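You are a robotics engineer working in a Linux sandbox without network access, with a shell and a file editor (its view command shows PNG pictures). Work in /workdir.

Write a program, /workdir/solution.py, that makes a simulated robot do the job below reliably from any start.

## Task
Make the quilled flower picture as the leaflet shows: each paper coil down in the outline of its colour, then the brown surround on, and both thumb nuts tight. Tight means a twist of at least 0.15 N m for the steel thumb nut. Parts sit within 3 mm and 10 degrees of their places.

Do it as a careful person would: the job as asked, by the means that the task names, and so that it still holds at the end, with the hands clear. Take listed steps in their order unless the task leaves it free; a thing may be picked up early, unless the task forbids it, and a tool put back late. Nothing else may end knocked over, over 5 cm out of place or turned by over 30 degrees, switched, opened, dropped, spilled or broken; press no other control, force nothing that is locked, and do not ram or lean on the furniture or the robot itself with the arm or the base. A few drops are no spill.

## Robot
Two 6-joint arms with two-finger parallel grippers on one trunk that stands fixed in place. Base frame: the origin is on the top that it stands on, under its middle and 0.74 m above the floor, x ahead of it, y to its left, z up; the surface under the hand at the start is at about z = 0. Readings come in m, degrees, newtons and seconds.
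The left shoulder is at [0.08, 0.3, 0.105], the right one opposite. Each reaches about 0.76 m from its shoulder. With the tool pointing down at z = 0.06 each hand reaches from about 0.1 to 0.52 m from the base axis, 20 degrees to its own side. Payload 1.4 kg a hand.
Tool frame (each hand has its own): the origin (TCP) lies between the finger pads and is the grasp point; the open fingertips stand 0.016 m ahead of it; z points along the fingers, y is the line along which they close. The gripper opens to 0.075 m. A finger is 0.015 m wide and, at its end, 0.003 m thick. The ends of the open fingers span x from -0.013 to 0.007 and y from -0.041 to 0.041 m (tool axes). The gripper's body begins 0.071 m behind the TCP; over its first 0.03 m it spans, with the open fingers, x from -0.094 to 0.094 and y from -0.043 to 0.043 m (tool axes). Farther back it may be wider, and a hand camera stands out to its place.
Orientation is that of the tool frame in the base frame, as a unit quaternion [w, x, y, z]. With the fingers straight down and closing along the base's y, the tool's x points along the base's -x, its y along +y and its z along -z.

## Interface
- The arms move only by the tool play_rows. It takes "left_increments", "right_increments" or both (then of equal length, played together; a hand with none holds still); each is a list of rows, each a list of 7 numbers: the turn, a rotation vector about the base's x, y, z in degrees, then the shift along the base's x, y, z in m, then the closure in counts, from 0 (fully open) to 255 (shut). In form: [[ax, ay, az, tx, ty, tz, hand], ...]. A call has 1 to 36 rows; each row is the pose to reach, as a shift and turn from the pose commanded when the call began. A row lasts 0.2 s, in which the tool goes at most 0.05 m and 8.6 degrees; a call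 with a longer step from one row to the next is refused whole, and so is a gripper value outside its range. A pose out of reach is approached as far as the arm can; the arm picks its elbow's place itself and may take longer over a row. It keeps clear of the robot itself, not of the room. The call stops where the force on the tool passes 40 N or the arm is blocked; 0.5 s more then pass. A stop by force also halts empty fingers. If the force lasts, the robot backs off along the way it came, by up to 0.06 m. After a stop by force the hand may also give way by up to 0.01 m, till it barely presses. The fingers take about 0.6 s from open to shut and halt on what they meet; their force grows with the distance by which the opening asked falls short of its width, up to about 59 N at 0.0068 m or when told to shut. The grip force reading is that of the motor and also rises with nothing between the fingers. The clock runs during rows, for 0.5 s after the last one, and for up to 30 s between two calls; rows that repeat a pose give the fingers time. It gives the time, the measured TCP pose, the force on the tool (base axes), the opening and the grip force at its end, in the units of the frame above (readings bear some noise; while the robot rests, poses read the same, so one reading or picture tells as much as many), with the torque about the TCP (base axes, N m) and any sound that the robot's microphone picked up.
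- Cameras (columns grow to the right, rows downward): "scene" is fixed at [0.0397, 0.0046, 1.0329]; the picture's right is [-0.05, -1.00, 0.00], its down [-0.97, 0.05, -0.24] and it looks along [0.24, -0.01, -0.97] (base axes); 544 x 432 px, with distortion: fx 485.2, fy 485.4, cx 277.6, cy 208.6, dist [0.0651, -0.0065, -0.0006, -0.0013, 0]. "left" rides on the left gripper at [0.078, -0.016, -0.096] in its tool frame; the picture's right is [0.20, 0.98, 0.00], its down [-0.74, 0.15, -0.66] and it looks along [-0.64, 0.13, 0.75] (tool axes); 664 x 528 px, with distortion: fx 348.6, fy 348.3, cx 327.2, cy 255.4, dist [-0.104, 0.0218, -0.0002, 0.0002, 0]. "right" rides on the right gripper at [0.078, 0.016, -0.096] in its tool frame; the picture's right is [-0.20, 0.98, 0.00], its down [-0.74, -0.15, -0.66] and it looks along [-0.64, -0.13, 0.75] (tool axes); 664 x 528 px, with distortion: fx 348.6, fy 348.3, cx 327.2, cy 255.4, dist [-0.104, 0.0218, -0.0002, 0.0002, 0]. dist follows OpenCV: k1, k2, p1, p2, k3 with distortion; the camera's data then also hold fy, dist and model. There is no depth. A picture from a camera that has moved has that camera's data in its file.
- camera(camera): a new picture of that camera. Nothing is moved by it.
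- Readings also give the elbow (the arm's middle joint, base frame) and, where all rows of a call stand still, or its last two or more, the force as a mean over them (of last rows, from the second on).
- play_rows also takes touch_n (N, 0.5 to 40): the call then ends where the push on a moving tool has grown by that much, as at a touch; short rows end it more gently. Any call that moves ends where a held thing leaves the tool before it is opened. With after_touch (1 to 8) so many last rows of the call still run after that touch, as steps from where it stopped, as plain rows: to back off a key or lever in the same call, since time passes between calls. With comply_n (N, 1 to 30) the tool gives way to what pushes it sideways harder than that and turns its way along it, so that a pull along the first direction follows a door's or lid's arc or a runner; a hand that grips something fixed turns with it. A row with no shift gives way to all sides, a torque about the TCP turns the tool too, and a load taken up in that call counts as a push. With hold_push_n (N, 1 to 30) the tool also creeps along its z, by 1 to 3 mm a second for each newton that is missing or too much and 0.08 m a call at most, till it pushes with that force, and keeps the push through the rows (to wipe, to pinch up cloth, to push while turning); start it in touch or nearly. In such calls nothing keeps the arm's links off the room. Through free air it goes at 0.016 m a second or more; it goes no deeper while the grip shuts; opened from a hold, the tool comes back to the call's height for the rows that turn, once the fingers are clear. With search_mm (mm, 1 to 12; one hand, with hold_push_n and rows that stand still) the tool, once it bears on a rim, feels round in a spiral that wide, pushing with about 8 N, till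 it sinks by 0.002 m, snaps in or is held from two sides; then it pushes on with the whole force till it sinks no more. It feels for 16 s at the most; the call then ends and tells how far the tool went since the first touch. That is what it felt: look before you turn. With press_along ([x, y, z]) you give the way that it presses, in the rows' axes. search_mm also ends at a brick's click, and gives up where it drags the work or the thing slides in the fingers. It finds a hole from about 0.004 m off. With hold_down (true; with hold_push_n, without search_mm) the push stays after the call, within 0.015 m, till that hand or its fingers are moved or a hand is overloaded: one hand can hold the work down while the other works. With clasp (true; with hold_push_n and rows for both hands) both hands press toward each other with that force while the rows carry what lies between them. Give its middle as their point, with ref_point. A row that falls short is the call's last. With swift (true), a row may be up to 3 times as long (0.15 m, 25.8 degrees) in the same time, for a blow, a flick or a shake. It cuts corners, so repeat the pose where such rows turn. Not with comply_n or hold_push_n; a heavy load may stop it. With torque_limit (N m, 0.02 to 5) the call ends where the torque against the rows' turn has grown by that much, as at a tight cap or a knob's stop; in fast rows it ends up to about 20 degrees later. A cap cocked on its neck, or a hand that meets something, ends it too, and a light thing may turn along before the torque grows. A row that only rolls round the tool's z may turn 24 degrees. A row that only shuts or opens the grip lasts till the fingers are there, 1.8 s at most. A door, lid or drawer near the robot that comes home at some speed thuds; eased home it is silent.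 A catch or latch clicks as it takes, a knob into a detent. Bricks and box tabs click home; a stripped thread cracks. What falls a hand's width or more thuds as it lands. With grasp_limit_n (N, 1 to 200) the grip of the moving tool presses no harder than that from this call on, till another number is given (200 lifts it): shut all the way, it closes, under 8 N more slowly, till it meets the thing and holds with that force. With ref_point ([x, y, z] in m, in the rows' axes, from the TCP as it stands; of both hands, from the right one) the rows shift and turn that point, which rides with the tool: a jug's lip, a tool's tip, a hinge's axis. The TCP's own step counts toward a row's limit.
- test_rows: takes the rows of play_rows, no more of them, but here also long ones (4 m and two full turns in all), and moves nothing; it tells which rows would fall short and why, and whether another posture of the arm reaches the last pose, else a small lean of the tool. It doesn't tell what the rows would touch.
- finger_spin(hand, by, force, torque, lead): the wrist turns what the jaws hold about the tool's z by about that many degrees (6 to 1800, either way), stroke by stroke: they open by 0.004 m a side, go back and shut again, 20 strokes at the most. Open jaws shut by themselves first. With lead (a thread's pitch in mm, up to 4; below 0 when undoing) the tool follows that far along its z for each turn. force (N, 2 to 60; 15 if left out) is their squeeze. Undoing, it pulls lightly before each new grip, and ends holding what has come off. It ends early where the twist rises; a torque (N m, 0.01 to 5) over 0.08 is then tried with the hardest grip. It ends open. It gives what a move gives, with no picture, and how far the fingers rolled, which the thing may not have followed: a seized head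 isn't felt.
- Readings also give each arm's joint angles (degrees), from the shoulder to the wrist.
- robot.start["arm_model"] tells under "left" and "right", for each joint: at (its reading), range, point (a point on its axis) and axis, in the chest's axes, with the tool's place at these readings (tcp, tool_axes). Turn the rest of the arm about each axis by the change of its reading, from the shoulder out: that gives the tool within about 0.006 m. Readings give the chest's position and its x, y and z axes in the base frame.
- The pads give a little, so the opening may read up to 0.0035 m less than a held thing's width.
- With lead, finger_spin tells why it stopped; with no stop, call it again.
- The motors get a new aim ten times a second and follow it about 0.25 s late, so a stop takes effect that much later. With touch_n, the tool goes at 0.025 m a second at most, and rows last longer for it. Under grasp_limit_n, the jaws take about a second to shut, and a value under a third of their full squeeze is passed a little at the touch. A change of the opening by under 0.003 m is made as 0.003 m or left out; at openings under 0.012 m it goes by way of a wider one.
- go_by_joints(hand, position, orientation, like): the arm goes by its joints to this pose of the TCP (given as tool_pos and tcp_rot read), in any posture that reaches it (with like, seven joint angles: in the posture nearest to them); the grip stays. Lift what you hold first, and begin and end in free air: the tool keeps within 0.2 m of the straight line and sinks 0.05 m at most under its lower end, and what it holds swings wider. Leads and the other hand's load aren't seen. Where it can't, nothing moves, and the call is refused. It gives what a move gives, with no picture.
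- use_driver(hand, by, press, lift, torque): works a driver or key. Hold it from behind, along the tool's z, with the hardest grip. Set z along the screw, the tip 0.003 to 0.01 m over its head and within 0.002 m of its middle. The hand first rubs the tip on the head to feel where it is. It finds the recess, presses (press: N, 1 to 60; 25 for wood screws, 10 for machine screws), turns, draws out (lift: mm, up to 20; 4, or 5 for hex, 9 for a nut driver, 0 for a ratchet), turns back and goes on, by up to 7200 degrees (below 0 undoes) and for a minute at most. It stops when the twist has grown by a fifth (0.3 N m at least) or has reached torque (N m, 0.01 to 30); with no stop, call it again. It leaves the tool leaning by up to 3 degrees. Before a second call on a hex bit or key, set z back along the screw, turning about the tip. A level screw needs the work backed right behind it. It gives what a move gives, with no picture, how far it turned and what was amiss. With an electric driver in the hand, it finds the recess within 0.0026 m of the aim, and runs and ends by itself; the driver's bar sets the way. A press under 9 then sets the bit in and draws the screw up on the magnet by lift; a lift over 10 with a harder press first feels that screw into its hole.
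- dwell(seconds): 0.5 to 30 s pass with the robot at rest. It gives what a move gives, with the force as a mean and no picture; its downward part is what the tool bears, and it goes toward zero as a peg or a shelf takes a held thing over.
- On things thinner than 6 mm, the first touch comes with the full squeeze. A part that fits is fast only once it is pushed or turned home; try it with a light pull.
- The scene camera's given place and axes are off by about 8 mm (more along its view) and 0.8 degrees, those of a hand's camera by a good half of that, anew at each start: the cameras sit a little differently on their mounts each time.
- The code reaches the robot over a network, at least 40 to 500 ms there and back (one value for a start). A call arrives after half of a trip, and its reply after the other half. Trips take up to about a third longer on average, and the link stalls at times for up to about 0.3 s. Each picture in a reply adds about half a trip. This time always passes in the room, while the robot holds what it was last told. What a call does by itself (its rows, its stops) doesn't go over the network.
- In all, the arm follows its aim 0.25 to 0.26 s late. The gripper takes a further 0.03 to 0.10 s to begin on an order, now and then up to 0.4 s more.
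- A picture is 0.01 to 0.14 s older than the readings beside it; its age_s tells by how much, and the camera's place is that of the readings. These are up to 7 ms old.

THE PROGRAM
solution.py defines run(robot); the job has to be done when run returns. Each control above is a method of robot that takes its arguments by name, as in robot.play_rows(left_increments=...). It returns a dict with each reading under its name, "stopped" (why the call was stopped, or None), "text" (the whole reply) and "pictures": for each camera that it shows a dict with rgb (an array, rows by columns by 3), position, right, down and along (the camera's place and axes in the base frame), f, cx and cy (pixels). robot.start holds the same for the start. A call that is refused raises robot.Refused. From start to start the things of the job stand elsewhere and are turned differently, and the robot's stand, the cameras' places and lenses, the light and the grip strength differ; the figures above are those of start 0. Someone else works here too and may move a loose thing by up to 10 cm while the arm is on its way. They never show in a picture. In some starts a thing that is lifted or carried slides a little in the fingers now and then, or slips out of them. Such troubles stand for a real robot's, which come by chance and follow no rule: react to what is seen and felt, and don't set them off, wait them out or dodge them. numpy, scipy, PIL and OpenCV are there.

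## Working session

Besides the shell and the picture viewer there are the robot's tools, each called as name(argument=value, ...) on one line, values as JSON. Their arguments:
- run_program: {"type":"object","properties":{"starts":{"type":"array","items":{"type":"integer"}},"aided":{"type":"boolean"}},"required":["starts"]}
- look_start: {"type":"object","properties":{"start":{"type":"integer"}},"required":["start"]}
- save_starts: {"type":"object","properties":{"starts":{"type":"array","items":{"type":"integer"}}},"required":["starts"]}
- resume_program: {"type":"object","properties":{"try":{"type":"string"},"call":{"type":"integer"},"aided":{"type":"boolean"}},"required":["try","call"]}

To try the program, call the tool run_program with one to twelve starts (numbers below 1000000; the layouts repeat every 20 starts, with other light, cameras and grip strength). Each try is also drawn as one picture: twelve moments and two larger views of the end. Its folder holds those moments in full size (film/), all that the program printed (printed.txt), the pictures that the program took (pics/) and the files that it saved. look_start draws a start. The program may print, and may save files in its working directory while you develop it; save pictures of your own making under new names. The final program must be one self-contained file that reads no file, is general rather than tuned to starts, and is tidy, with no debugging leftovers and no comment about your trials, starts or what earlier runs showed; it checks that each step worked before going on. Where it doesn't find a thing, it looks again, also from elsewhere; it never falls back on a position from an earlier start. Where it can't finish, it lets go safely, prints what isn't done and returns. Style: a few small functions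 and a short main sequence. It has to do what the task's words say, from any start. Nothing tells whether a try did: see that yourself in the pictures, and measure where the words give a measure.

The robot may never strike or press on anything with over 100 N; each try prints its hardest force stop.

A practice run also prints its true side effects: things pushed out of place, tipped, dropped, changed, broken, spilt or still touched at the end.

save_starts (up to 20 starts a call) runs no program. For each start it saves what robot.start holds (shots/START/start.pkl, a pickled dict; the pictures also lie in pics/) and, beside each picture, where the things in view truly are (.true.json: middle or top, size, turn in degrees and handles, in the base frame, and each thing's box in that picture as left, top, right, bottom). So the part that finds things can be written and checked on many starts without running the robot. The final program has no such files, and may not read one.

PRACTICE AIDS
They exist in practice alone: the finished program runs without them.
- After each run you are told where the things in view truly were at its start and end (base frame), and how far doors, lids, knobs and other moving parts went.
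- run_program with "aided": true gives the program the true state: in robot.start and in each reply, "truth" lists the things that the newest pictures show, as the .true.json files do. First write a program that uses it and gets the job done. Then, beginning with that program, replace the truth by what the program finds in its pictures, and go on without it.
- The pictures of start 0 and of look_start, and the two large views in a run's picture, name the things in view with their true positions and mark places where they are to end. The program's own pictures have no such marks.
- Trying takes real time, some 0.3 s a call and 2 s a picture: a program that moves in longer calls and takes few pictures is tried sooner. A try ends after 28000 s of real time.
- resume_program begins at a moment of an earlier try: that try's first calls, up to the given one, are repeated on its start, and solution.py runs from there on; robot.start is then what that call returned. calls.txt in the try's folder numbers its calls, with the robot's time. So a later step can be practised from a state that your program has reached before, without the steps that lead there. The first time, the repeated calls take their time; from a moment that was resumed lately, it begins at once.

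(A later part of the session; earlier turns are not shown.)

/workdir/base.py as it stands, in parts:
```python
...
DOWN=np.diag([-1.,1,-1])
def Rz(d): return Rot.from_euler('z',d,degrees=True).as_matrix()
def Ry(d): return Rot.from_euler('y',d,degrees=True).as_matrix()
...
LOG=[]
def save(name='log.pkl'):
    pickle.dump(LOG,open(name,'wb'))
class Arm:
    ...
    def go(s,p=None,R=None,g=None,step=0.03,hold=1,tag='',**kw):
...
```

run_program(starts=[0], aided=true)

```text
start 0: the program ran to its end; ended at 26 s after 15 calls; force stops 0; side effects: none; picture: runs/003_start0/film.png
truly, at the start (base frame, m): centre coil middle [0.316, -0.114, 0.025], turned -16.0 degrees; petal coil middle [0.227, -0.306, 0.025], turned 160.0 degrees; petal coil middle [0.335, -0.174, 0.025], turned -49.0 degrees; petal coil middle [0.198, -0.111, 0.011], turned 79.0 degrees; petal coil middle [0.398, -0.178, 0.025], turned -9.0 degrees; petal coil middle [0.335, -0.306, 0.025], turned -89.0 degrees; leaf coil middle [0.362, -0.071, 0.025], turned -71.0 degrees; bud coil middle [0.218, -0.263, 0.025], turned -88.0 degrees; leaf coil middle [0.53, -0.15, 0.025], turned 55.0 degrees; bud coil middle [0.505, -0.013, 0.025], turned 46.0 degrees; picture surround middle [0.335, 0.35, 0.03], turned -90.0 degrees; steel thumb nut middle [0.537, 0.13, 0.023], turned 1.0 degrees; steel thumb nut middle [0.507, 0.261, 0.023], turned -9.0 degrees; quilling board middle [0.38, 0.085, 0.013], turned -90.0 degrees; picture panel middle [0.335, 0.085, 0.034], turned -90.0 degrees; quilling leaflet middle [0.669, 0.108, 0.133], turned -91.0 degrees
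truly, at the end (base frame, m): centre coil middle [0.316, -0.114, 0.025], turned -16.0 degrees; petal coil middle [0.227, -0.306, 0.025], turned 160.0 degrees; petal coil middle [0.335, -0.174, 0.025], turned -49.0 degrees; petal coil middle [0.198, -0.111, 0.011], turned 79.0 degrees; petal coil middle [0.398, -0.178, 0.025], turned -9.0 degrees; petal coil middle [0.335, -0.306, 0.025], turned -89.0 degrees; leaf coil middle [0.362, -0.071, 0.025], turned -71.0 degrees; bud coil middle [0.218, -0.263, 0.025], turned -88.0 degrees; leaf coil middle [0.53, -0.15, 0.025], turned 55.0 degrees; bud coil middle [0.505, -0.013, 0.025], turned 46.0 degrees; picture surround middle [0.335, 0.35, 0.03], turned -90.0 degrees; steel thumb nut middle [0.537, 0.13, 0.023], turned 1.0 degrees; steel thumb nut middle [0.507, 0.261, 0.023], turned -9.0 degrees; picture panel middle [0.335, 0.085, 0.034], turned -90.0 degrees; quilling board middle [0.38, 0.085, 0.013], turned -90.0 degrees; orange t-shirt middle [0.394, 0.657, 0.038], its own corners (two of the hem, then the upper outer ends) [[0.35, 0.672, 0.005], [0.405, 0.675, 0.005], [0.493, 0.676, 0.005], [0.349, 0.605, 0.005]], the middle of its top edge [0.424, 0.655, 0.061], 19% lying open
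t: [0.0, -0.001, 1.0, 0.004]
right_ft_force: [-1.6, -1.1, -1.8]
right_ft_torque: [0.06, 0.01, 0.01]
right_grip_width: 0.075
right_finger_force: 0.0
right_joint angles: [32.4, 23.1, 0.0, 69.0, 87.7, 89.6, 32.2]
right_elbow: [0.1639, -0.234, 0.3481]
right joints allow a turn about the tool's z of: [80.0, 0.0]
chest position: [-0.0001, -0.0, 0.105]
chest axes: [[1.0, 0.0, 0.0], [0.0, 1.0, 0.0], [0.0, 0.0, 1.0]]
dict_keys(['stopped', 'text', 'time', 'left_tool_pos', 'left_tcp_rot', 'left_ft_force', 'left_ft_torque', 'left_grip_width', 'left_finger_force', 'left_joint angles', 'left_elbow', 'right_tool_pos', 'right_tcp_rot', 'right_ft_force', 'right_ft_torque', 'right_grip_width', 'right_finger_force', 'right_joint angles', 'right_elbow', "right joints allow a turn about the tool's z of", 'chest position', 'chest axes', 'truth', 'pictures'])
1.6578600406646729 dict_keys(['stopped', 'text', 'taken', 'truth', 'pictures']) taken
leaflet right cmd [0.45 0.05 0.2 ] err [-41.1 -49.7 -16.2] [ 0.4 11.3  0.2] w 0.075 F [-5.4, -6.2, -4.9] None [] 2.1
leaflet2 right cmd [0.5 0.  0.2] err [-39.8 -52.  -15.5] [ 0.3 10.9 -0. ] w 0.075 F [-1.5, -1.8, -0.6] None [] 1.7
panel right cmd [0.38  0.085 0.16 ] err [  76.9 -135.6   23.2] [  0.2 -23.3  -0.1] w 0.075 F [-3.1, -1.5, -1.2] None [] 1.8
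panel2 right cmd [0.38  0.085 0.1  ] err [  76.1 -136.6   22.8] [  0.  -23.1  -0.2] w 0.075 F [3.1, 2.6, 0.9] None [] 1.4
panel3 right cmd [0.33  0.085 0.08 ] err [  74.5 -135.3   23.3] [  0.3 -22.8   0.1] w 0.075 F [3.0, 2.4, 1.4] None [] 1.5
half right cmd [0.33  0.085 0.08 ] err [  74.7 -136.    24.2] [  0.2 -23.    0. ] w 0.0248 F [-0.7, -0.9, -0.7] None [] 1.9
shut right cmd [0.33  0.085 0.08 ] err [  74.8 -136.1   24.2] [  0.2 -23.    0. ] w 0.0 F [-0.3, 0.7, -0.2] None [] 1.9
coil right cmd [ 0.335 -0.174  0.08 ] err [  75.5 -136.4   24.6] [  0.  -23.   -0.2] w 0.0747 F [-0.1, -0.1, 0.6] None [] 3.2
coil side right cmd [ 0.2   -0.111  0.08 ] err [  76.7 -134.5   23.3] [  0.6 -23.1   0.1] w 0.0747 F [2.1, 0.3, 1.1] None [] 1.5
away right cmd [ 0.3  -0.4   0.15] err [  74.6 -135.7   22.9] [  0.1 -23.   -0.2] w 0.0747 F [-2.8, 1.6, -1.3] None [] 3.5
nuts left cmd [0.52 0.2  0.08] err [-21.9  30.6   8.3] [-1.  -5.2  0. ] w 0.075 F [-8.2, 2.0, -4.0] None [] 1.2
stud left cmd [0.335 0.18  0.09 ] err [-43.8  33.5  10.1] [-0.3  0.   0. ] w 0.075 F [2.8, -0.6, 0.0] None [] 1.4
surround left cmd [0.42 0.35 0.2 ] err [-64.8 -20.1 -28.1] [ 0.  -1.9  0.2] w 0.075 F [-4.3, -0.5, -4.0] None [] 1.7
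```

```bash
cd /workdir; ls -R runs/003_start0 | head -40; head -c 3000 runs/003_start0/printed.txt; cat runs/003_start0/calls.txt | cut -c1-250; python3 -c "
import pickle
L=pickle.load(open('runs/003_start0/log.pkl','rb'))
for e in L:
    if e[0] in('leaflet','panel','nuts','surround'): print(e[0],e[-1]['text'],'\n')
"
```

```text
runs/003_start0:
calls.txt
film
film.png
log.pkl
pics
printed.txt
solution.py

runs/003_start0/film:
00_0s.png
01_0s.png
02_6s.png
03_6s.png
04_11s.png
05_11s.png
06_17s.png
07_17s.png
08_24s.png
09_24s.png
10_26s.png
11_26s.png

runs/003_start0/pics:
000_left.json
000_left.png
000_right.json
000_right.png
000_scene.json
000_scene.png
002_right.json
002_right.png
['Refused', 'start']
[{'name': 'centre coil', 'centre': [0.316, -0.114, 0.025], 'size': [0.024, 0.023, 0.017], 'yaw': -16.0, 'tilt': 0, 'foot_top_z': [0.016, 0.033]}, {'name': 'petal coil', 'centre': [0.227, -0.306, 0.025], 'size': [0.04, 0.024, 0.017], 'yaw': 160.0, 'tilt': 0, 'foot_top_z': [0.016, 0.033]}]
a right cmd [ 0.33 -0.1   0.16] err [-0.8 -0.3 -0.8] [0.5 0.  0.1] w 0.075 F [-1.6, -1.1, -1.8] None [] 2.5
time: 2.4
left_tool_pos: [0.4003, 0.298, 0.1135]
left_tcp_rot: [0.004, -0.001, 1.0, -0.002]
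left_ft_force: [0.6, 0.0, -0.4]
left_ft_torque: [0.0, 0.01, -0.03]
left_grip_width: 0.075
left_finger_force: 0.0
left_joint angles: [0.2, 24.6, 0.0, 77.0, 77.8, 89.8, 0.3]
left_elbow: [0.19, 0.3001, 0.345]
right_tool_pos: [0.3292, -0.1003, 0.1592]
right_tcp_rot: [0.0, -0.001, 1.0, 0.004]
right_ft_force: [-1.6, -1.1, -1.8]
right_ft_torque: [0.06, 0.01, 0.01]
right_grip_width: 0.075
right_finger_force: 0.0
right_joint angles: [32.4, 23.1, 0.0, 69.0, 87.7, 89.6, 32.2]
right_elbow: [0.1639, -0.234, 0.3481]
right joints allow a turn about the tool's z of: [80.0, 0.0]
chest position: [-0.0001, -0.0, 0.105]
chest axes: [[1.0, 0.0, 0.0], [0.0, 1.0, 0.0], [0.0, 0.0, 1.0]]
dict_keys(['stopped', 'text', 'time', 'left_tool_pos', 'left_tcp_rot', 'left_ft_force', 'left_ft_torque', 'left_grip_width', 'left_finger_force', 'left_joint angles', 'left_elbow', 'right_tool_pos', 'right_tcp_rot', 'right_ft_force', 'right_ft_torque', 'right_grip_width', 'right_finger_force', 'right_joint angles', 'right_elbow', "right joints allow a turn about the tool's z of", 'chest position', 'chest axes', 'truth', 'pictures'])
1.6578600406646729 dict_keys(['stopped', 'text', 'taken', 'truth', 'pictures']) taken
leaflet right cmd [0.45 0.05 0.2 ] err [-41.1 -49.7 -16.2] [ 0.4 11.3  0.2] w 0.075 F [-5.4, -6.2, -4.9] None [] 2.1
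leaflet2 right cmd [0.5 0.  0.2] err [-39.8 -52.  -15.5] [ 0.3 10.9 -0. ] w 0.075 F [-1.5, -1.8, -0.6] None [] 1.7
panel right cmd [0.38  0.085 0.16 ] err [  76.9 -135.6   23.2] [  0.2 -23.3  -0.1] w 0.075 F [-3.1, -1.5, -1.2] None [] 1.8
panel2 right cmd [0.38  0.085 0.1  ] err [  76.1 -136.6   22.8] [  0.  -23.1  -0.2] w 0.075 F [3.1, 2.6, 0.9] None [] 1.4
panel3 right cmd [0.33  0.085 0.08 ] err [  74.5 -135.3   23.3] [  0.3 -22.8   0.1] w 0.075 F [3.0, 2.4, 1.4] None [] 1.5
half right cmd [0.33  0.085 0.08 ] err [  74.7 -136.    24.2] [  0.2 -23.    0. ] w 0.0248 F [-0.7, -0.9, -0.7] None [] 1.9
shut right cmd [0.33  0.085 0.08 ] err [  74.8 -136.1   24.2] [  0.2 -23.    0. ] w 0.0 F [-0.3, 0.7, -0.2] None [] 1.9
coil right cmd [ 0.335 -0.174  0.08 ] err [  75.5 -136.4   24.6] [  0.  -23.   -0.2] w 0.0747 F [-0.1, -0.1, 0.6] None [] 3.2
coil side right cmd [ 0.2   -0.111  0.08 ] err [  76.7 -134.5   23.3] [  0.6 -23.1   0.1] w 0.0747 F [2.1, 0.3, 1.1] None [] 1.5
away right cmd [ 0.3  -0.4   0.15] err [  74.6 -135.7   22.9] [  0.1 -23.   -0.2] w 0.0747 F [-2.8, 1.6, -1.3] None [] 3.5
nuts left cmd [0.52 0.2  0.08] err [-21.9  30.6   8.3] [-1.  -5.2  0. ] w1 2.4 s play_rows
2 2.5 s camera
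3 4.5 s play_rows
4 5.9 s play_rows
5 6.8 s play_rows
6 8.0 s play_rows
7 9.2 s play_rows
8 11.1 s play_rows
9 12.7 s play_rows
10 15.4 s play_rows
11 17.2 s play_rows
12 20.2 s play_rows
13 21.9 s play_rows
14 24.1 s play_rows
15 26.0 s play_rows
leaflet time: 4.5
left_tool_pos: [0.4003, 0.298, 0.1135]
left_tcp_rot: [0.004, -0.001, 1.0, -0.002]
left_ft_force: [-0.7, 0.0, 0.4]
left_ft_torque: [0.0, -0.02, 0.01]
left_grip_width: 0.075
left_finger_force: 0.0
left_joint angles: [0.2, 24.6, 0.0, 77.0, 77.8, 89.8, 0.3]
left_elbow: [0.19, 0.3001, 0.345]
right_tool_pos: [0.4089, 0.0003, 0.1838]
right_tcp_rot: [0.205, -0.001, 0.979, 0.004]
right_ft_force: [-5.4, -6.2, -4.9]
right_ft_torque: [0.04, 0.01, 0.02]
right_grip_width: 0.075
right_finger_force: 0.1
right_joint angles: [42.9, 41.7, 0.0, 33.1, 87.0, 105.6, 40.2]
right_elbow: [0.203, -0.1671, 0.3022]
right hand out of reach, approached as far as the arm can: row 5 (row 5: joint 4 at its end (1 is at the shoulder); short by 0.011 m and 1.0 degrees)
right joints allow a turn about the tool's z of: [70.0, 0.0]
chest position: [-0.0001, -0.0, 0.105]
chest axes: [[1.0, 0.0, 0.0], [0.0, 1.0, 0.0], [0.0, 0.0, 1.0]] 

panel time: 6.8
left_tool_pos: [0.4003, 0.298, 0.1136]
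left_tcp_rot: [0.004, -0.001, 1.0, -0.002]
left_ft_force: [-1.1, 0.7, -0.1]
left_ft_torque: [0.0, -0.01, 0.03]
left_grip_width: 0.075
left_finger_force: 0.0
left_joint angles: [0.2, 24.6, 0.0, 77.0, 77.8, 89.8, 0.3]
left_elbow: [0.19, 0.3001, 0.3451]
right_tool_pos: [0.4569, -0.0506, 0.1832]
right_tcp_rot: [0.202, 0.001, 0.979, 0.002]
right_ft_force: [-3.1, -1.5, -1.2]
right_ft_torque: [-0.02, -0.01, -0.03]
right_grip_width: 0.075
right_finger_force: 0.1
right_joint angles: [33.8, 45.2, 0.0, 27.1, 88.0, 102.6, 31.8]
right_elbow: [0.2319, -0.185, 0.2911]
right hand out of reach, approached as far as the arm can: row 1 (row 1: joint 4 at its end (1 is at the shoulder); short by 0.022 m and 5.0 degrees)
right joints allow a turn about the tool's z of: [80.0, 0.0]
chest position: [-0.0001, -0.0, 0.105]
chest axes: [[1.0, 0.0, 0.0], [0.0, 1.0, 0.0], [0.0, 0.0, 1.0]] 

nuts time: 21.9
left_tool_pos: [0.4981, 0.2306, 0.0883]
left_tcp_rot: [0.045, 0.0, 0.999, -0.009]
left_ft_force: [-8.2, 2.0, -4.0]
left_ft_torque: [-0.11, -0.68, -0.01]
left_grip_width: 0.075
left_finger_force: 0.1
left_joint angles: [8.1, 48.4, 0.0, 43.7, 82.6, 89.7, 8.0]
left_elbow: [0.2752, 0.2691, 0.28]
left hand out of reach, approached as far as the arm can: row 5 (row 5: joint 4 at its end (1 is at the shoulder); short by 0.028 m and 0.0 degrees)
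right_tool_pos: [0.3746, -0.5357, 0.173]
right_tcp_rot: [0.2, 0.002, 0.98, 0.001]
right_ft_force: [-2.7, 2.5, -1.6]
right_ft_torque: [-0.02, -0.01, 0.0]
right_grip_width: 0.0747
right_finger_force: 0.1
right_joint angles: [-39.2, 18.9, 0.0, 71.5, 71.5, 75.6, -36.7]
right_elbow: [0.142, -0.366, 0.355]
left joints allow a turn about the tool's z of: [130.0, -110.0]
chest position: [-0.0001, -0.0, 0.105]
chest axes: [[1.0, 0.0, 0.0], [0.0, 1.0, 0.0], [0.0, 0.0, 1.0]] 

surround time: 26.0
left_tool_pos: [0.3552, 0.3299, 0.1719]
left_tcp_rot: [0.017, -0.002, 1.0, 0.0]
left_ft_force: [-4.3, -0.5, -4.0]
left_ft_torque: [0.06, -0.2, 0.01]
left_grip_width: 0.075
left_finger_force: 0.1
left_joint angles: [-5.2, 14.5, 0.0, 77.2, 86.4, 89.8, -4.9]
left_elbow: [0.146, 0.308, 0.3611]
left hand out of reach, approached as far as the arm can: row 6 (row 6: joint 4 at its end (1 is at the shoulder); short by 0.017 m and 0.0 degrees)
right_tool_pos: [0.3747, -0.5357, 0.173]
right_tcp_rot: [0.2, 0.002, 0.98, 0.001]
right_ft_force: [-2.5, 2.4, -1.4]
right_ft_torque: [-0.04, 0.0, -0.03]
right_grip_width: 0.0747
right_finger_force: 0.1
right_joint angles: [-39.2, 18.9, 0.0, 71.4, 71.5, 75.6, -36.7]
right_elbow: [0.1419, -0.3669, 0.3549]
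left joints allow a turn about the tool's z of: [120.0, -130.0]
chest position: [-0.0001, -0.0, 0.105]
chest axes: [[1.0, 0.0, 0.0], [0.0, 1.0, 0.0], [0.0, 0.0, 1.0]] 
```

View /workdir/runs/003_start0/film.png

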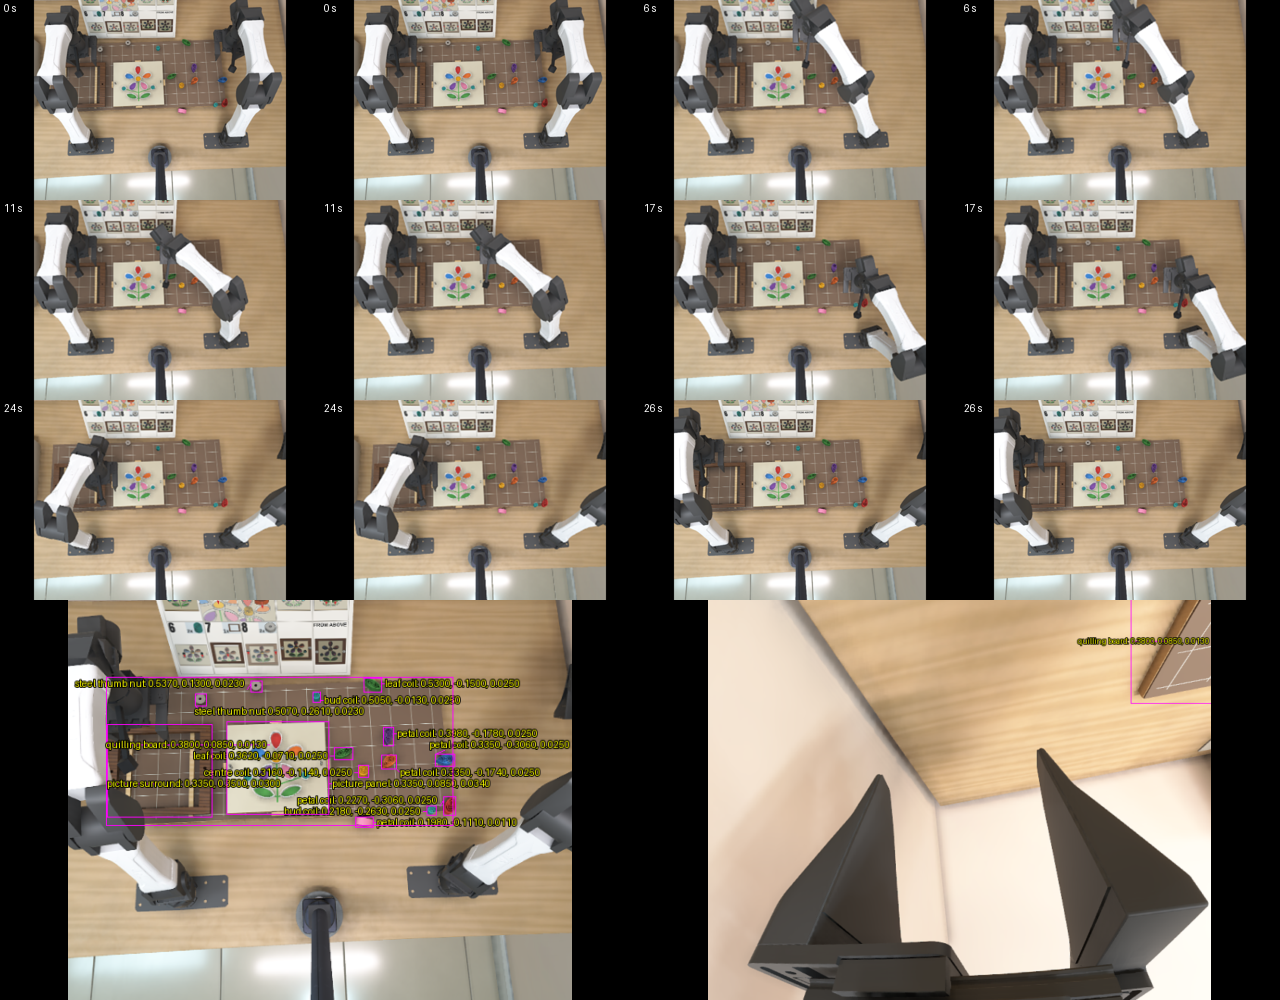

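```bash
cd /workdir; cat > kin.py <<'EOF'
import numpy as np, pickle
from scipy.spatial.transform import Rotation as Rot
IDX=[0,1,3,4,5,6]
def axrot(a,t):
    K=np.array([[0,-a[2],a[1]],[a[2],0,-a[0]],[-a[1],a[0],0]])
    return np.eye(3)+np.sin(t)*K+(1-np.cos(t))*K@K
class Kin:
    def __init__(s,start,side):
        m=start['arm_model'][side]; c=np.array(start['chest position'])
        s.at=np.radians(np.array(m['at'])[IDX]); s.rng=np.radians(np.array(m['range'])[IDX])
        s.pt=np.array(m['point'])[IDX]+c; s.ax=np.array(m['axis'])[IDX]; s.ax/=np.linalg.norm(s.ax,axis=1)[:,None]
        s.tcp=np.array(m['tcp'])+c; s.R0=np.array(m['tool_axes']).T
    def fk(s,q,jac=False):
        R=np.eye(3); t=np.zeros(3); A=[];P=[]
        for i in range(6):
            a=R@s.ax[i]; p=R@s.pt[i]+t; A.append(a);P.append(p)
            Q=axrot(a,q[i]-s.at[i]); R=Q@R; t=Q@(t-p)+p
        x=R@s.tcp+t; Rt=R@s.R0
        if not jac: return x,Rt
        A=np.array(A);P=np.array(P)
        return x,Rt,np.vstack([np.cross(A,x-P).T,A.T]),P
    def ik(s,p,R,q=None):
        q=s.at.copy() if q is None else q.copy()
        for _ in range(60):
            x,Rt,J,_P=s.fk(q,True)
            e=np.r_[p-x,Rot.from_matrix(R@Rt.T).as_rotvec()]
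            if np.abs(e).max()<1e-5: return q
            d=np.linalg.solve(J.T@J+1e-5*np.eye(6),J.T@e)
            q+=d*min(1,0.4/np.abs(d).max())
        return None
    def margin(s,q): return -99 if q is None else np.degrees(min((q-s.rng[:,0]).min(),(s.rng[:,1]-q).min()))
EOF
cat > t1.py <<'EOF'
from kin import *; from base import *
st=pickle.load(open('shots/0/start.pkl','rb'))
L=pickle.load(open('runs/003_start0/log.pkl','rb'))
K={s:Kin(st,s) for s in('left','right')}
for e in L:
    r=e[-1]
    if 'right_tool_pos' not in r: continue
    for s in K:
        x,R=K[s].fk(np.radians(np.array(r[s+'_joint angles'])[IDX]))
        print(s,((x-r[s+'_tool_pos'])*1000).round(1),Rot.from_matrix(R@q2R(r[s+'_tcp_rot']).T).as_rotvec(degrees=True).round(1),end=' ')
    print()
k=K['right']
for tilt in (0,10,20,30,45,-15,-30,-45):
  print('tilt out',tilt)
  for z in (0.01,0.03,0.06,0.09,0.12,0.15,0.2):
    ok=[]
    for r in np.arange(0.05,0.8,0.01):
        q=k.ik(np.array([0.06+r,-0.3,z]),Ry(-tilt)@DOWN)
        if k.margin(q)>0: ok.append(r)
    print('  z',z,(round(min(ok),2),round(max(ok),2)) if ok else None,end='')
  print()
for yaw in (0,45,90,110):
  print('yaw',yaw)
  for z in (0.01,0.03,0.06,0.09,0.12,0.15,0.2):
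    ok=[]
    for r in np.arange(0.05,0.8,0.01):
        q=k.ik(np.array([0.06+r,-0.3,z]),Rz(yaw)@DOWN)
        if k.margin(q)>0: ok.append(r)
    print('  z',z,(round(min(ok),2),round(max(ok),2)) if ok else None,end='')
  print()
EOF
python3 t1.py | sed 's/np.float64//g'
```

```text
left [0.1 0.  0.3] [ 0.  -0.1 -0. ] right [-0.3  0.2 -0.6] [-0.   0.   0.1] 
left [0.1 0.  0.3] [ 0.  -0.1 -0. ] right [-0.3  0.1  0.2] [-0.  -0.1  0.1] 
left [0.1 0.1 0.3] [ 0.  -0.1 -0. ] right [-0.3  0.1 -0.2] [-0.   0.1 -0. ] 
left [0.1 0.  0.2] [ 0.  -0.1 -0. ] right [ 0.   0.  -0.4] [-0.1  0.1 -0.1] 
left [0.1 0.  0.2] [ 0.  -0.1 -0. ] right [ 0.1 -0.4  0.2] [ 0.1 -0.1 -0. ] 
left [0.1 0.  0.2] [ 0.  -0.1 -0. ] right [ 0.1 -0.2  0.2] [-0.1 -0.1 -0.2] 
left [0.1 0.  0.2] [ 0.  -0.1 -0. ] right [-0.2 -0.1 -0.2] [-0.  -0.1  0. ] 
left [0.1 0.  0.2] [ 0.  -0.1 -0. ] right [-0.3  0.  -0.2] [-0.  -0.1  0. ] 
left [0.1 0.  0.2] [ 0.  -0.1 -0. ] right [-0.5  0.1 -0.3] [-0.   0.1 -0. ] 
left [0.1 0.  0.2] [ 0.  -0.1 -0. ] right [0.2 0.2 0.2] [ 0.  -0.1  0. ] 
left [0.1 0.  0.2] [ 0.  -0.1 -0. ] right [-0.6  0.1  0.2] [-0.  -0.1  0.1] 
left [-0.3  0.1 -0.3] [ 0.  -0.  -0.1] right [-0.5  0.  -0.5] [0.1 0.1 0.1] 
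left [-0.  -0.1 -0.3] [0. 0. 0.] right [-0.2 -0.1 -0. ] [-0.   0.   0.1] 
left [ 0.1  0.2 -0.2] [-0.   0.   0.1] right [-0.3 -0.2 -0. ] [-0.   0.   0.1] 
tilt out 0
  z 0.01 ((0.05), (0.46))  z 0.03 ((0.05), (0.46))  z 0.06 ((0.05), (0.44))  z 0.09 ((0.05), (0.42))  z 0.12 ((0.06), (0.39))  z 0.15 ((0.11), (0.34))  z 0.2 None
tilt out 10
  z 0.01 ((0.05), (0.51))  z 0.03 ((0.05), (0.5))  z 0.06 ((0.05), (0.49))  z 0.09 ((0.05), (0.47))  z 0.12 ((0.05), (0.45))  z 0.15 ((0.08), (0.42))  z 0.2 ((0.16), (0.34))
tilt out 20
  z 0.01 ((0.05), (0.55))  z 0.03 ((0.05), (0.54))  z 0.06 ((0.05), (0.53))  z 0.09 ((0.05), (0.52))  z 0.12 ((0.05), (0.5))  z 0.15 ((0.07), (0.49))  z 0.2 ((0.11), (0.44))
tilt out 30
  z 0.01 ((0.06), (0.6))  z 0.03 ((0.05), (0.59))  z 0.06 ((0.05), (0.58))  z 0.09 ((0.05), (0.57))  z 0.12 ((0.05), (0.55))  z 0.15 ((0.05), (0.53))  z 0.2 ((0.08), (0.5))
tilt out 45
  z 0.01 ((0.13), (0.66))  z 0.03 ((0.12), (0.65))  z 0.06 ((0.1), (0.65))  z 0.09 ((0.08), (0.64))  z 0.12 ((0.05), (0.62))  z 0.15 ((0.05), (0.61))  z 0.2 ((0.05), (0.58))
tilt out -15
  z 0.01 ((0.05), (0.39))  z 0.03 ((0.05), (0.37))  z 0.06 ((0.05), (0.35))  z 0.09 ((0.05), (0.31))  z 0.12 ((0.09), (0.25))  z 0.15 None  z 0.2 None
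tilt out -30
  z 0.01 ((0.05), (0.3))  z 0.03 ((0.05), (0.28))  z 0.06 ((0.05), (0.24))  z 0.09 ((0.05), (0.18))  z 0.12 None  z 0.15 None  z 0.2 None
tilt out -45
  z 0.01 ((0.05), (0.22))  z 0.03 ((0.05), (0.19))  z 0.06 ((0.05), (0.15))  z 0.09 ((0.05), (0.06))  z 0.12 None  z 0.15 None  z 0.2 None
yaw 0
  z 0.01 ((0.05), (0.46))  z 0.03 ((0.05), (0.46))  z 0.06 ((0.05), (0.44))  z 0.09 ((0.05), (0.42))  z 0.12 ((0.06), (0.39))  z 0.15 ((0.11), (0.34))  z 0.2 None
yaw 45
  z 0.01 ((0.05), (0.48))  z 0.03 ((0.05), (0.47))  z 0.06 ((0.05), (0.45))  z 0.09 ((0.05), (0.43))  z 0.12 ((0.07), (0.4))  z 0.15 ((0.11), (0.35))  z 0.2 None
yaw 90
  z 0.01 ((0.05), (0.51))  z 0.03 ((0.05), (0.5))  z 0.06 ((0.05), (0.48))  z 0.09 ((0.06), (0.46))  z 0.12 ((0.09), (0.43))  z 0.15 ((0.14), (0.38))  z 0.2 None
yaw 110
  z 0.01 ((0.05), (0.52))  z 0.03 ((0.05), (0.51))  z 0.06 ((0.05), (0.5))  z 0.09 ((0.07), (0.47))  z 0.12 ((0.11), (0.44))  z 0.15 ((0.16), (0.4))  z 0.2 None
```

```bash
cd /workdir; cat >> base.py <<'EOF'
def snap(robot,cam,tag,arm=None):
    r=robot.camera(camera=cam)
    LOG.append(('pic',tag,cam,r['pictures'][cam],None if arm is None else dict(arm.r),r.get('truth')))
    return r['pictures'][cam]
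EOF
cat > solution.py <<'EOF'
import sys; sys.path.insert(0,'/workdir')
from base import *
def run(robot):
    R=Arm(robot,'right'); L=Arm(robot,'left')
    def S(A,p,Rm,tag,**k):
        A.go(p,Rm,tag=tag,**k); snap(robot,A.side,tag,A)
    S(R,[0.335,-0.174,0.08],DOWN,'orange')
    S(R,[0.335,-0.174,0.08],DOWN,'orange g128',g=128,hold=3)
    S(R,[0.335,-0.174,0.08],DOWN,'orange g190',g=190,hold=3)
    S(R,[0.335,-0.174,0.08],DOWN,'orange g255',g=255,hold=3)
    S(R,[0.37,-0.08,0.06],DOWN,'leaf',g=0)
    S(R,[0.198,-0.111,0.06],DOWN,'pink')
    S(R,[0.25,-0.29,0.06],DOWN,'red')
    R.go([0.25,-0.4,0.12])
    S(L,[0.42,0.35,0.10],DOWN,'surround')
    S(L,[0.335,0.26,0.07],DOWN,'hole')
    S(L,[0.335,0.18,0.08],DOWN,'stud')
    S(L,[0.38,0.085,0.10],DOWN,'panel')
    S(L,[0.35,0.085,0.06],DOWN,'panel2')
    S(L,[0.33,0.085,0.06],Rz(-90)@DOWN,'panel3')
    S(L,[0.33,0.085,0.14],Rz(-90)@DOWN,'panel4')
    S(L,[0.42,0.17,0.16],Ry(-25)@DOWN,'mid')
    S(L,[0.507,0.261,0.055],Ry(-20)@DOWN,'nut')
    S(L,[0.47,0.17,0.17],Ry(-35)@DOWN,'leaflet')
    S(L,[0.47,0.08,0.17],Ry(-35)@DOWN,'leaflet2')
    snap(robot,'scene','scene')
    save()
EOF
```

```text
(no output)
```

run_program(starts=[0], aided=true)

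```text
start 0: the program ran to its end; ended at 40 s after 38 calls; force stops 0; side effects: none; picture: runs/004_start0/film.png
truly, at the start (base frame, m): centre coil middle [0.316, -0.114, 0.025], turned -16.0 degrees; petal coil middle [0.227, -0.306, 0.025], turned 160.0 degrees; petal coil middle [0.335, -0.174, 0.025], turned -49.0 degrees; petal coil middle [0.198, -0.111, 0.011], turned 79.0 degrees; petal coil middle [0.398, -0.178, 0.025], turned -9.0 degrees; petal coil middle [0.335, -0.306, 0.025], turned -89.0 degrees; leaf coil middle [0.362, -0.071, 0.025], turned -71.0 degrees; bud coil middle [0.218, -0.263, 0.025], turned -88.0 degrees; leaf coil middle [0.53, -0.15, 0.025], turned 55.0 degrees; bud coil middle [0.505, -0.013, 0.025], turned 46.0 degrees; picture surround middle [0.335, 0.35, 0.03], turned -90.0 degrees; steel thumb nut middle [0.537, 0.13, 0.023], turned 1.0 degrees; steel thumb nut middle [0.507, 0.261, 0.023], turned -9.0 degrees; quilling board middle [0.38, 0.085, 0.013], turned -90.0 degrees; picture panel middle [0.335, 0.085, 0.034], turned -90.0 degrees; quilling leaflet middle [0.669, 0.108, 0.133], turned -91.0 degrees
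truly, at the end (base frame, m): centre coil middle [0.316, -0.114, 0.025], turned -16.0 degrees; petal coil middle [0.227, -0.306, 0.025], turned 160.0 degrees; petal coil middle [0.335, -0.174, 0.025], turned -49.0 degrees; petal coil middle [0.198, -0.111, 0.011], turned 79.0 degrees; petal coil middle [0.398, -0.178, 0.025], turned -9.0 degrees; petal coil middle [0.335, -0.306, 0.025], turned -89.0 degrees; leaf coil middle [0.362, -0.071, 0.025], turned -71.0 degrees; bud coil middle [0.218, -0.263, 0.025], turned -88.0 degrees; leaf coil middle [0.53, -0.15, 0.025], turned 55.0 degrees; bud coil middle [0.505, -0.013, 0.025], turned 46.0 degrees; picture surround middle [0.335, 0.35, 0.03], turned -90.0 degrees; steel thumb nut middle [0.537, 0.13, 0.023], turned 1.0 degrees; steel thumb nut middle [0.507, 0.261, 0.023], turned -9.0 degrees; quilling board middle [0.38, 0.085, 0.013], turned -90.0 degrees; picture panel middle [0.335, 0.085, 0.034], turned -90.0 degrees; quilling leaflet middle [0.669, 0.108, 0.133], turned -91.0 degrees
orange right cmd [ 0.335 -0.174  0.08 ] err [ 0.1 -0.6  1.1] [0.2 0.3 0.1] w 0.075 F [3.6, 1.6, 0.2] None [] 2.1
orange g128 right cmd [ 0.335 -0.174  0.08 ] err [ 0.1 -1.2  0.2] [0.2 0.2 0.1] w 0.0369 F [2.5, 1.1, -0.2] None [] 1.7
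orange g190 right cmd [ 0.335 -0.174  0.08 ] err [ 0.6 -1.   0.3] [0.3 0.2 0. ] w 0.0189 F [-1.2, -1.7, -2.0] None [] 1.6
orange g255 right cmd [ 0.335 -0.174  0.08 ] err [ 0.4 -1.4  0.4] [0.  0.2 0.1] w 0.0 F [-2.0, -0.6, 0.3] None [] 1.6
leaf right cmd [ 0.37 -0.08  0.06] err [ 1.4  0.3 -1.3] [0.2 0.1 0.3] w 0.0747 F [-5.4, -3.2, -0.7] None [] 1.9
pink right cmd [ 0.198 -0.111  0.06 ] err [ 0.8 -0.4  1.3] [0.1 0.2 0.2] w 0.0747 F [3.4, 3.4, -0.6] None [] 2.3
red right cmd [ 0.25 -0.29  0.06] err [ 1.1 -1.6  0.5] [-0.3 -0.2 -0.3] w 0.0747 F [1.3, 0.8, -0.3] None [] 2.4
 right cmd [ 0.25 -0.4   0.12] err [ 0.1 -1.6  0.5] [-0.5 -0.1 -0.3] w 0.0747 F [-2.2, 0.5, -0.6] None [] 1.9
surround left cmd [0.42 0.35 0.1 ] err [-1.3 -0.3 -1.1] [-0.1 -0.2  0.3] w 0.075 F [-8.0, -1.0, -2.2] None [] 1.1
hole left cmd [0.335 0.26  0.07 ] err [-0.6 -0.1 -1. ] [-0.2  0.2  0. ] w 0.075 F [2.1, -0.5, 0.0] None [] 1.8
stud left cmd [0.335 0.18  0.08 ] err [-0.2 -0.9 -0.9] [-0.5 -0.2  0. ] w 0.075 F [-1.9, 0.5, 0.2] None [] 1.8
panel left cmd [0.38  0.085 0.1  ] err [-1.4 -0.1  1. ] [-0.5 -0.1 -0.1] w 0.075 F [-6.0, 3.3, -1.8] None [] 1.9
panel2 left cmd [0.35  0.085 0.06 ] err [-0.5 -0.1  0.9] [ 0.   0.2 -0.1] w 0.075 F [3.7, -2.8, 0.9] None [] 1.2
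panel3 left cmd [0.33  0.085 0.06 ] err [ 0.3  0.2 -0.2] [0.2 0.1 0.2] w 0.075 F [1.4, -1.8, 1.7] None [] 3.0
panel4 left cmd [0.33  0.085 0.14 ] err [0.5 0.3 0.5] [ 0.  0. -0.] w 0.075 F [-2.4, 3.0, -0.7] None [] 2.2
mid left cmd [0.42 0.17 0.16] err [-0.6 -0.1 -0.8] [-0.   0.2 -0.4] w 0.075 F [-3.6, 0.9, -2.5] None [] 3.0
nut left cmd [0.507 0.261 0.055] err [ 0.  2. -1.] [-0.1 -0.1  0.1] w 0.075 F [-7.9, 0.8, -1.5] None [] 2.8
leaflet left cmd [0.47 0.17 0.17] err [ 1.  -1.8 -0.4] [-0.1 -0.  -0.5] w 0.075 F [0.0, 1.8, -1.5] None [] 1.9
leaflet2 left cmd [0.47 0.08 0.17] err [ 1.2 -1.2  1. ] [-0.1 -0.2 -0.4] w 0.075 F [-3.0, 2.3, -2.6] None [] 2.0
```

```bash
cd /workdir; cat > mont.py <<'EOF'
import sys,cv2,numpy as np,glob
def mont(files,out,cols=3,scale=1.0,crop=None):
    ims=[]
    for f in files:
        im=cv2.imread(f) if isinstance(f,str) else f.copy()
        if crop: im=im[crop[1]:crop[3],crop[0]:crop[2]]
        im=cv2.resize(im,None,fx=scale,fy=scale,interpolation=cv2.INTER_CUBIC if scale>1 else cv2.INTER_AREA)
        if isinstance(f,str): cv2.putText(im,f.split('/')[-1][:-4],(5,im.shape[0]-8),0,0.6,(0,0,255),2)
        ims.append(im)
    h=max(i.shape[0] for i in ims); w=max(i.shape[1] for i in ims)
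    ims=[cv2.copyMakeBorder(i,0,h-i.shape[0],0,w-i.shape[1],0) for i in ims]
    while len(ims)%cols: ims.append(np.zeros_like(ims[0]))
    cv2.imwrite(out,np.vstack([np.hstack(ims[i:i+cols]) for i in range(0,len(ims),cols)]))
if __name__=='__main__':
    mont(sys.argv[4:],sys.argv[1],int(sys.argv[2]),float(sys.argv[3]))
EOF
P=runs/004_start0/pics; ls $P/*.png; python3 mont.py v/a.png 3 1 $P/002_right.png $P/006_right.png $P/008_right.png $P/010_right.png $P/012_right.png $P/014_right.png;  python3 mont.py v/b.png 3 1 $P/0{17,19,21,23,25,27,29,33,37}_left.png
```

```text
runs/004_start0/pics/000_left.png
runs/004_start0/pics/000_right.png
runs/004_start0/pics/000_scene.png
runs/004_start0/pics/002_right.png
runs/004_start0/pics/004_right.png
runs/004_start0/pics/007_right.png
runs/004_start0/pics/009_right.png
runs/004_start0/pics/011_right.png
runs/004_start0/pics/014_right.png
runs/004_start0/pics/016_right.png
runs/004_start0/pics/020_left.png
runs/004_start0/pics/022_left.png
runs/004_start0/pics/024_left.png
runs/004_start0/pics/027_left.png
runs/004_start0/pics/029_left.png
runs/004_start0/pics/031_left.png
runs/004_start0/pics/034_left.png
runs/004_start0/pics/036_left.png
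runs/004_start0/pics/039_left.png
runs/004_start0/pics/041_left.png
runs/004_start0/pics/044_left.png
runs/004_start0/pics/045_scene.png[ WARN:0@0.028] global loadsave.cpp:275 findDecoder imread_('runs/004_start0/pics/006_right.png'): can't open/read file: check file path/integrity
Traceback (most recent call last):
  File "/workdir/mont.py", line 15, in <module>
    mont(sys.argv[4:],sys.argv[1],int(sys.argv[2]),float(sys.argv[3]))
    ~~~~^^^^^^^^^^^^^^^^^^^^^^^^^^^^^^^^^^^^^^^^^^^^^^^^^^^^^^^^^^^^^^
  File "/workdir/mont.py", line 7, in mont
    im=cv2.resize(im,None,fx=scale,fy=scale,interpolation=cv2.INTER_CUBIC if scale>1 else cv2.INTER_AREA)
cv2.error: OpenCV(4.12.0) /io/opencv/modules/imgproc/src/resize.cpp:4208: error: (-215:Assertion failed) !ssize.empty() in function 'resize'

[ WARN:0@0.009] global loadsave.cpp:275 findDecoder imread_('runs/004_start0/pics/017_left.png'): can't open/read file: check file path/integrity
Traceback (most recent call last):
  File "/workdir/mont.py", line 15, in <module>
    mont(sys.argv[4:],sys.argv[1],int(sys.argv[2]),float(sys.argv[3]))
    ~~~~^^^^^^^^^^^^^^^^^^^^^^^^^^^^^^^^^^^^^^^^^^^^^^^^^^^^^^^^^^^^^^
  File "/workdir/mont.py", line 7, in mont
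    im=cv2.resize(im,None,fx=scale,fy=scale,interpolation=cv2.INTER_CUBIC if scale>1 else cv2.INTER_AREA)
cv2.error: OpenCV(4.12.0) /io/opencv/modules/imgproc/src/resize.cpp:4208: error: (-215:Assertion failed) !ssize.empty() in function 'resize'
```

View /workdir/v/a.png

```text
The path /workdir/v/a.png does not exist. Please provide a valid path.
```

View /workdir/v/b.png

```text
The path /workdir/v/b.png does not exist. Please provide a valid path.
```

```bash
cd /workdir; P=runs/004_start0/pics; python3 mont.py v/a.png 3 1 $P/0{02,07,09,11,14,16}_right.png;  python3 mont.py v/b.png 3 1 $P/0{20,22,24,27,29,31,34,39,44}_left.png
```

```text
(no output)
```

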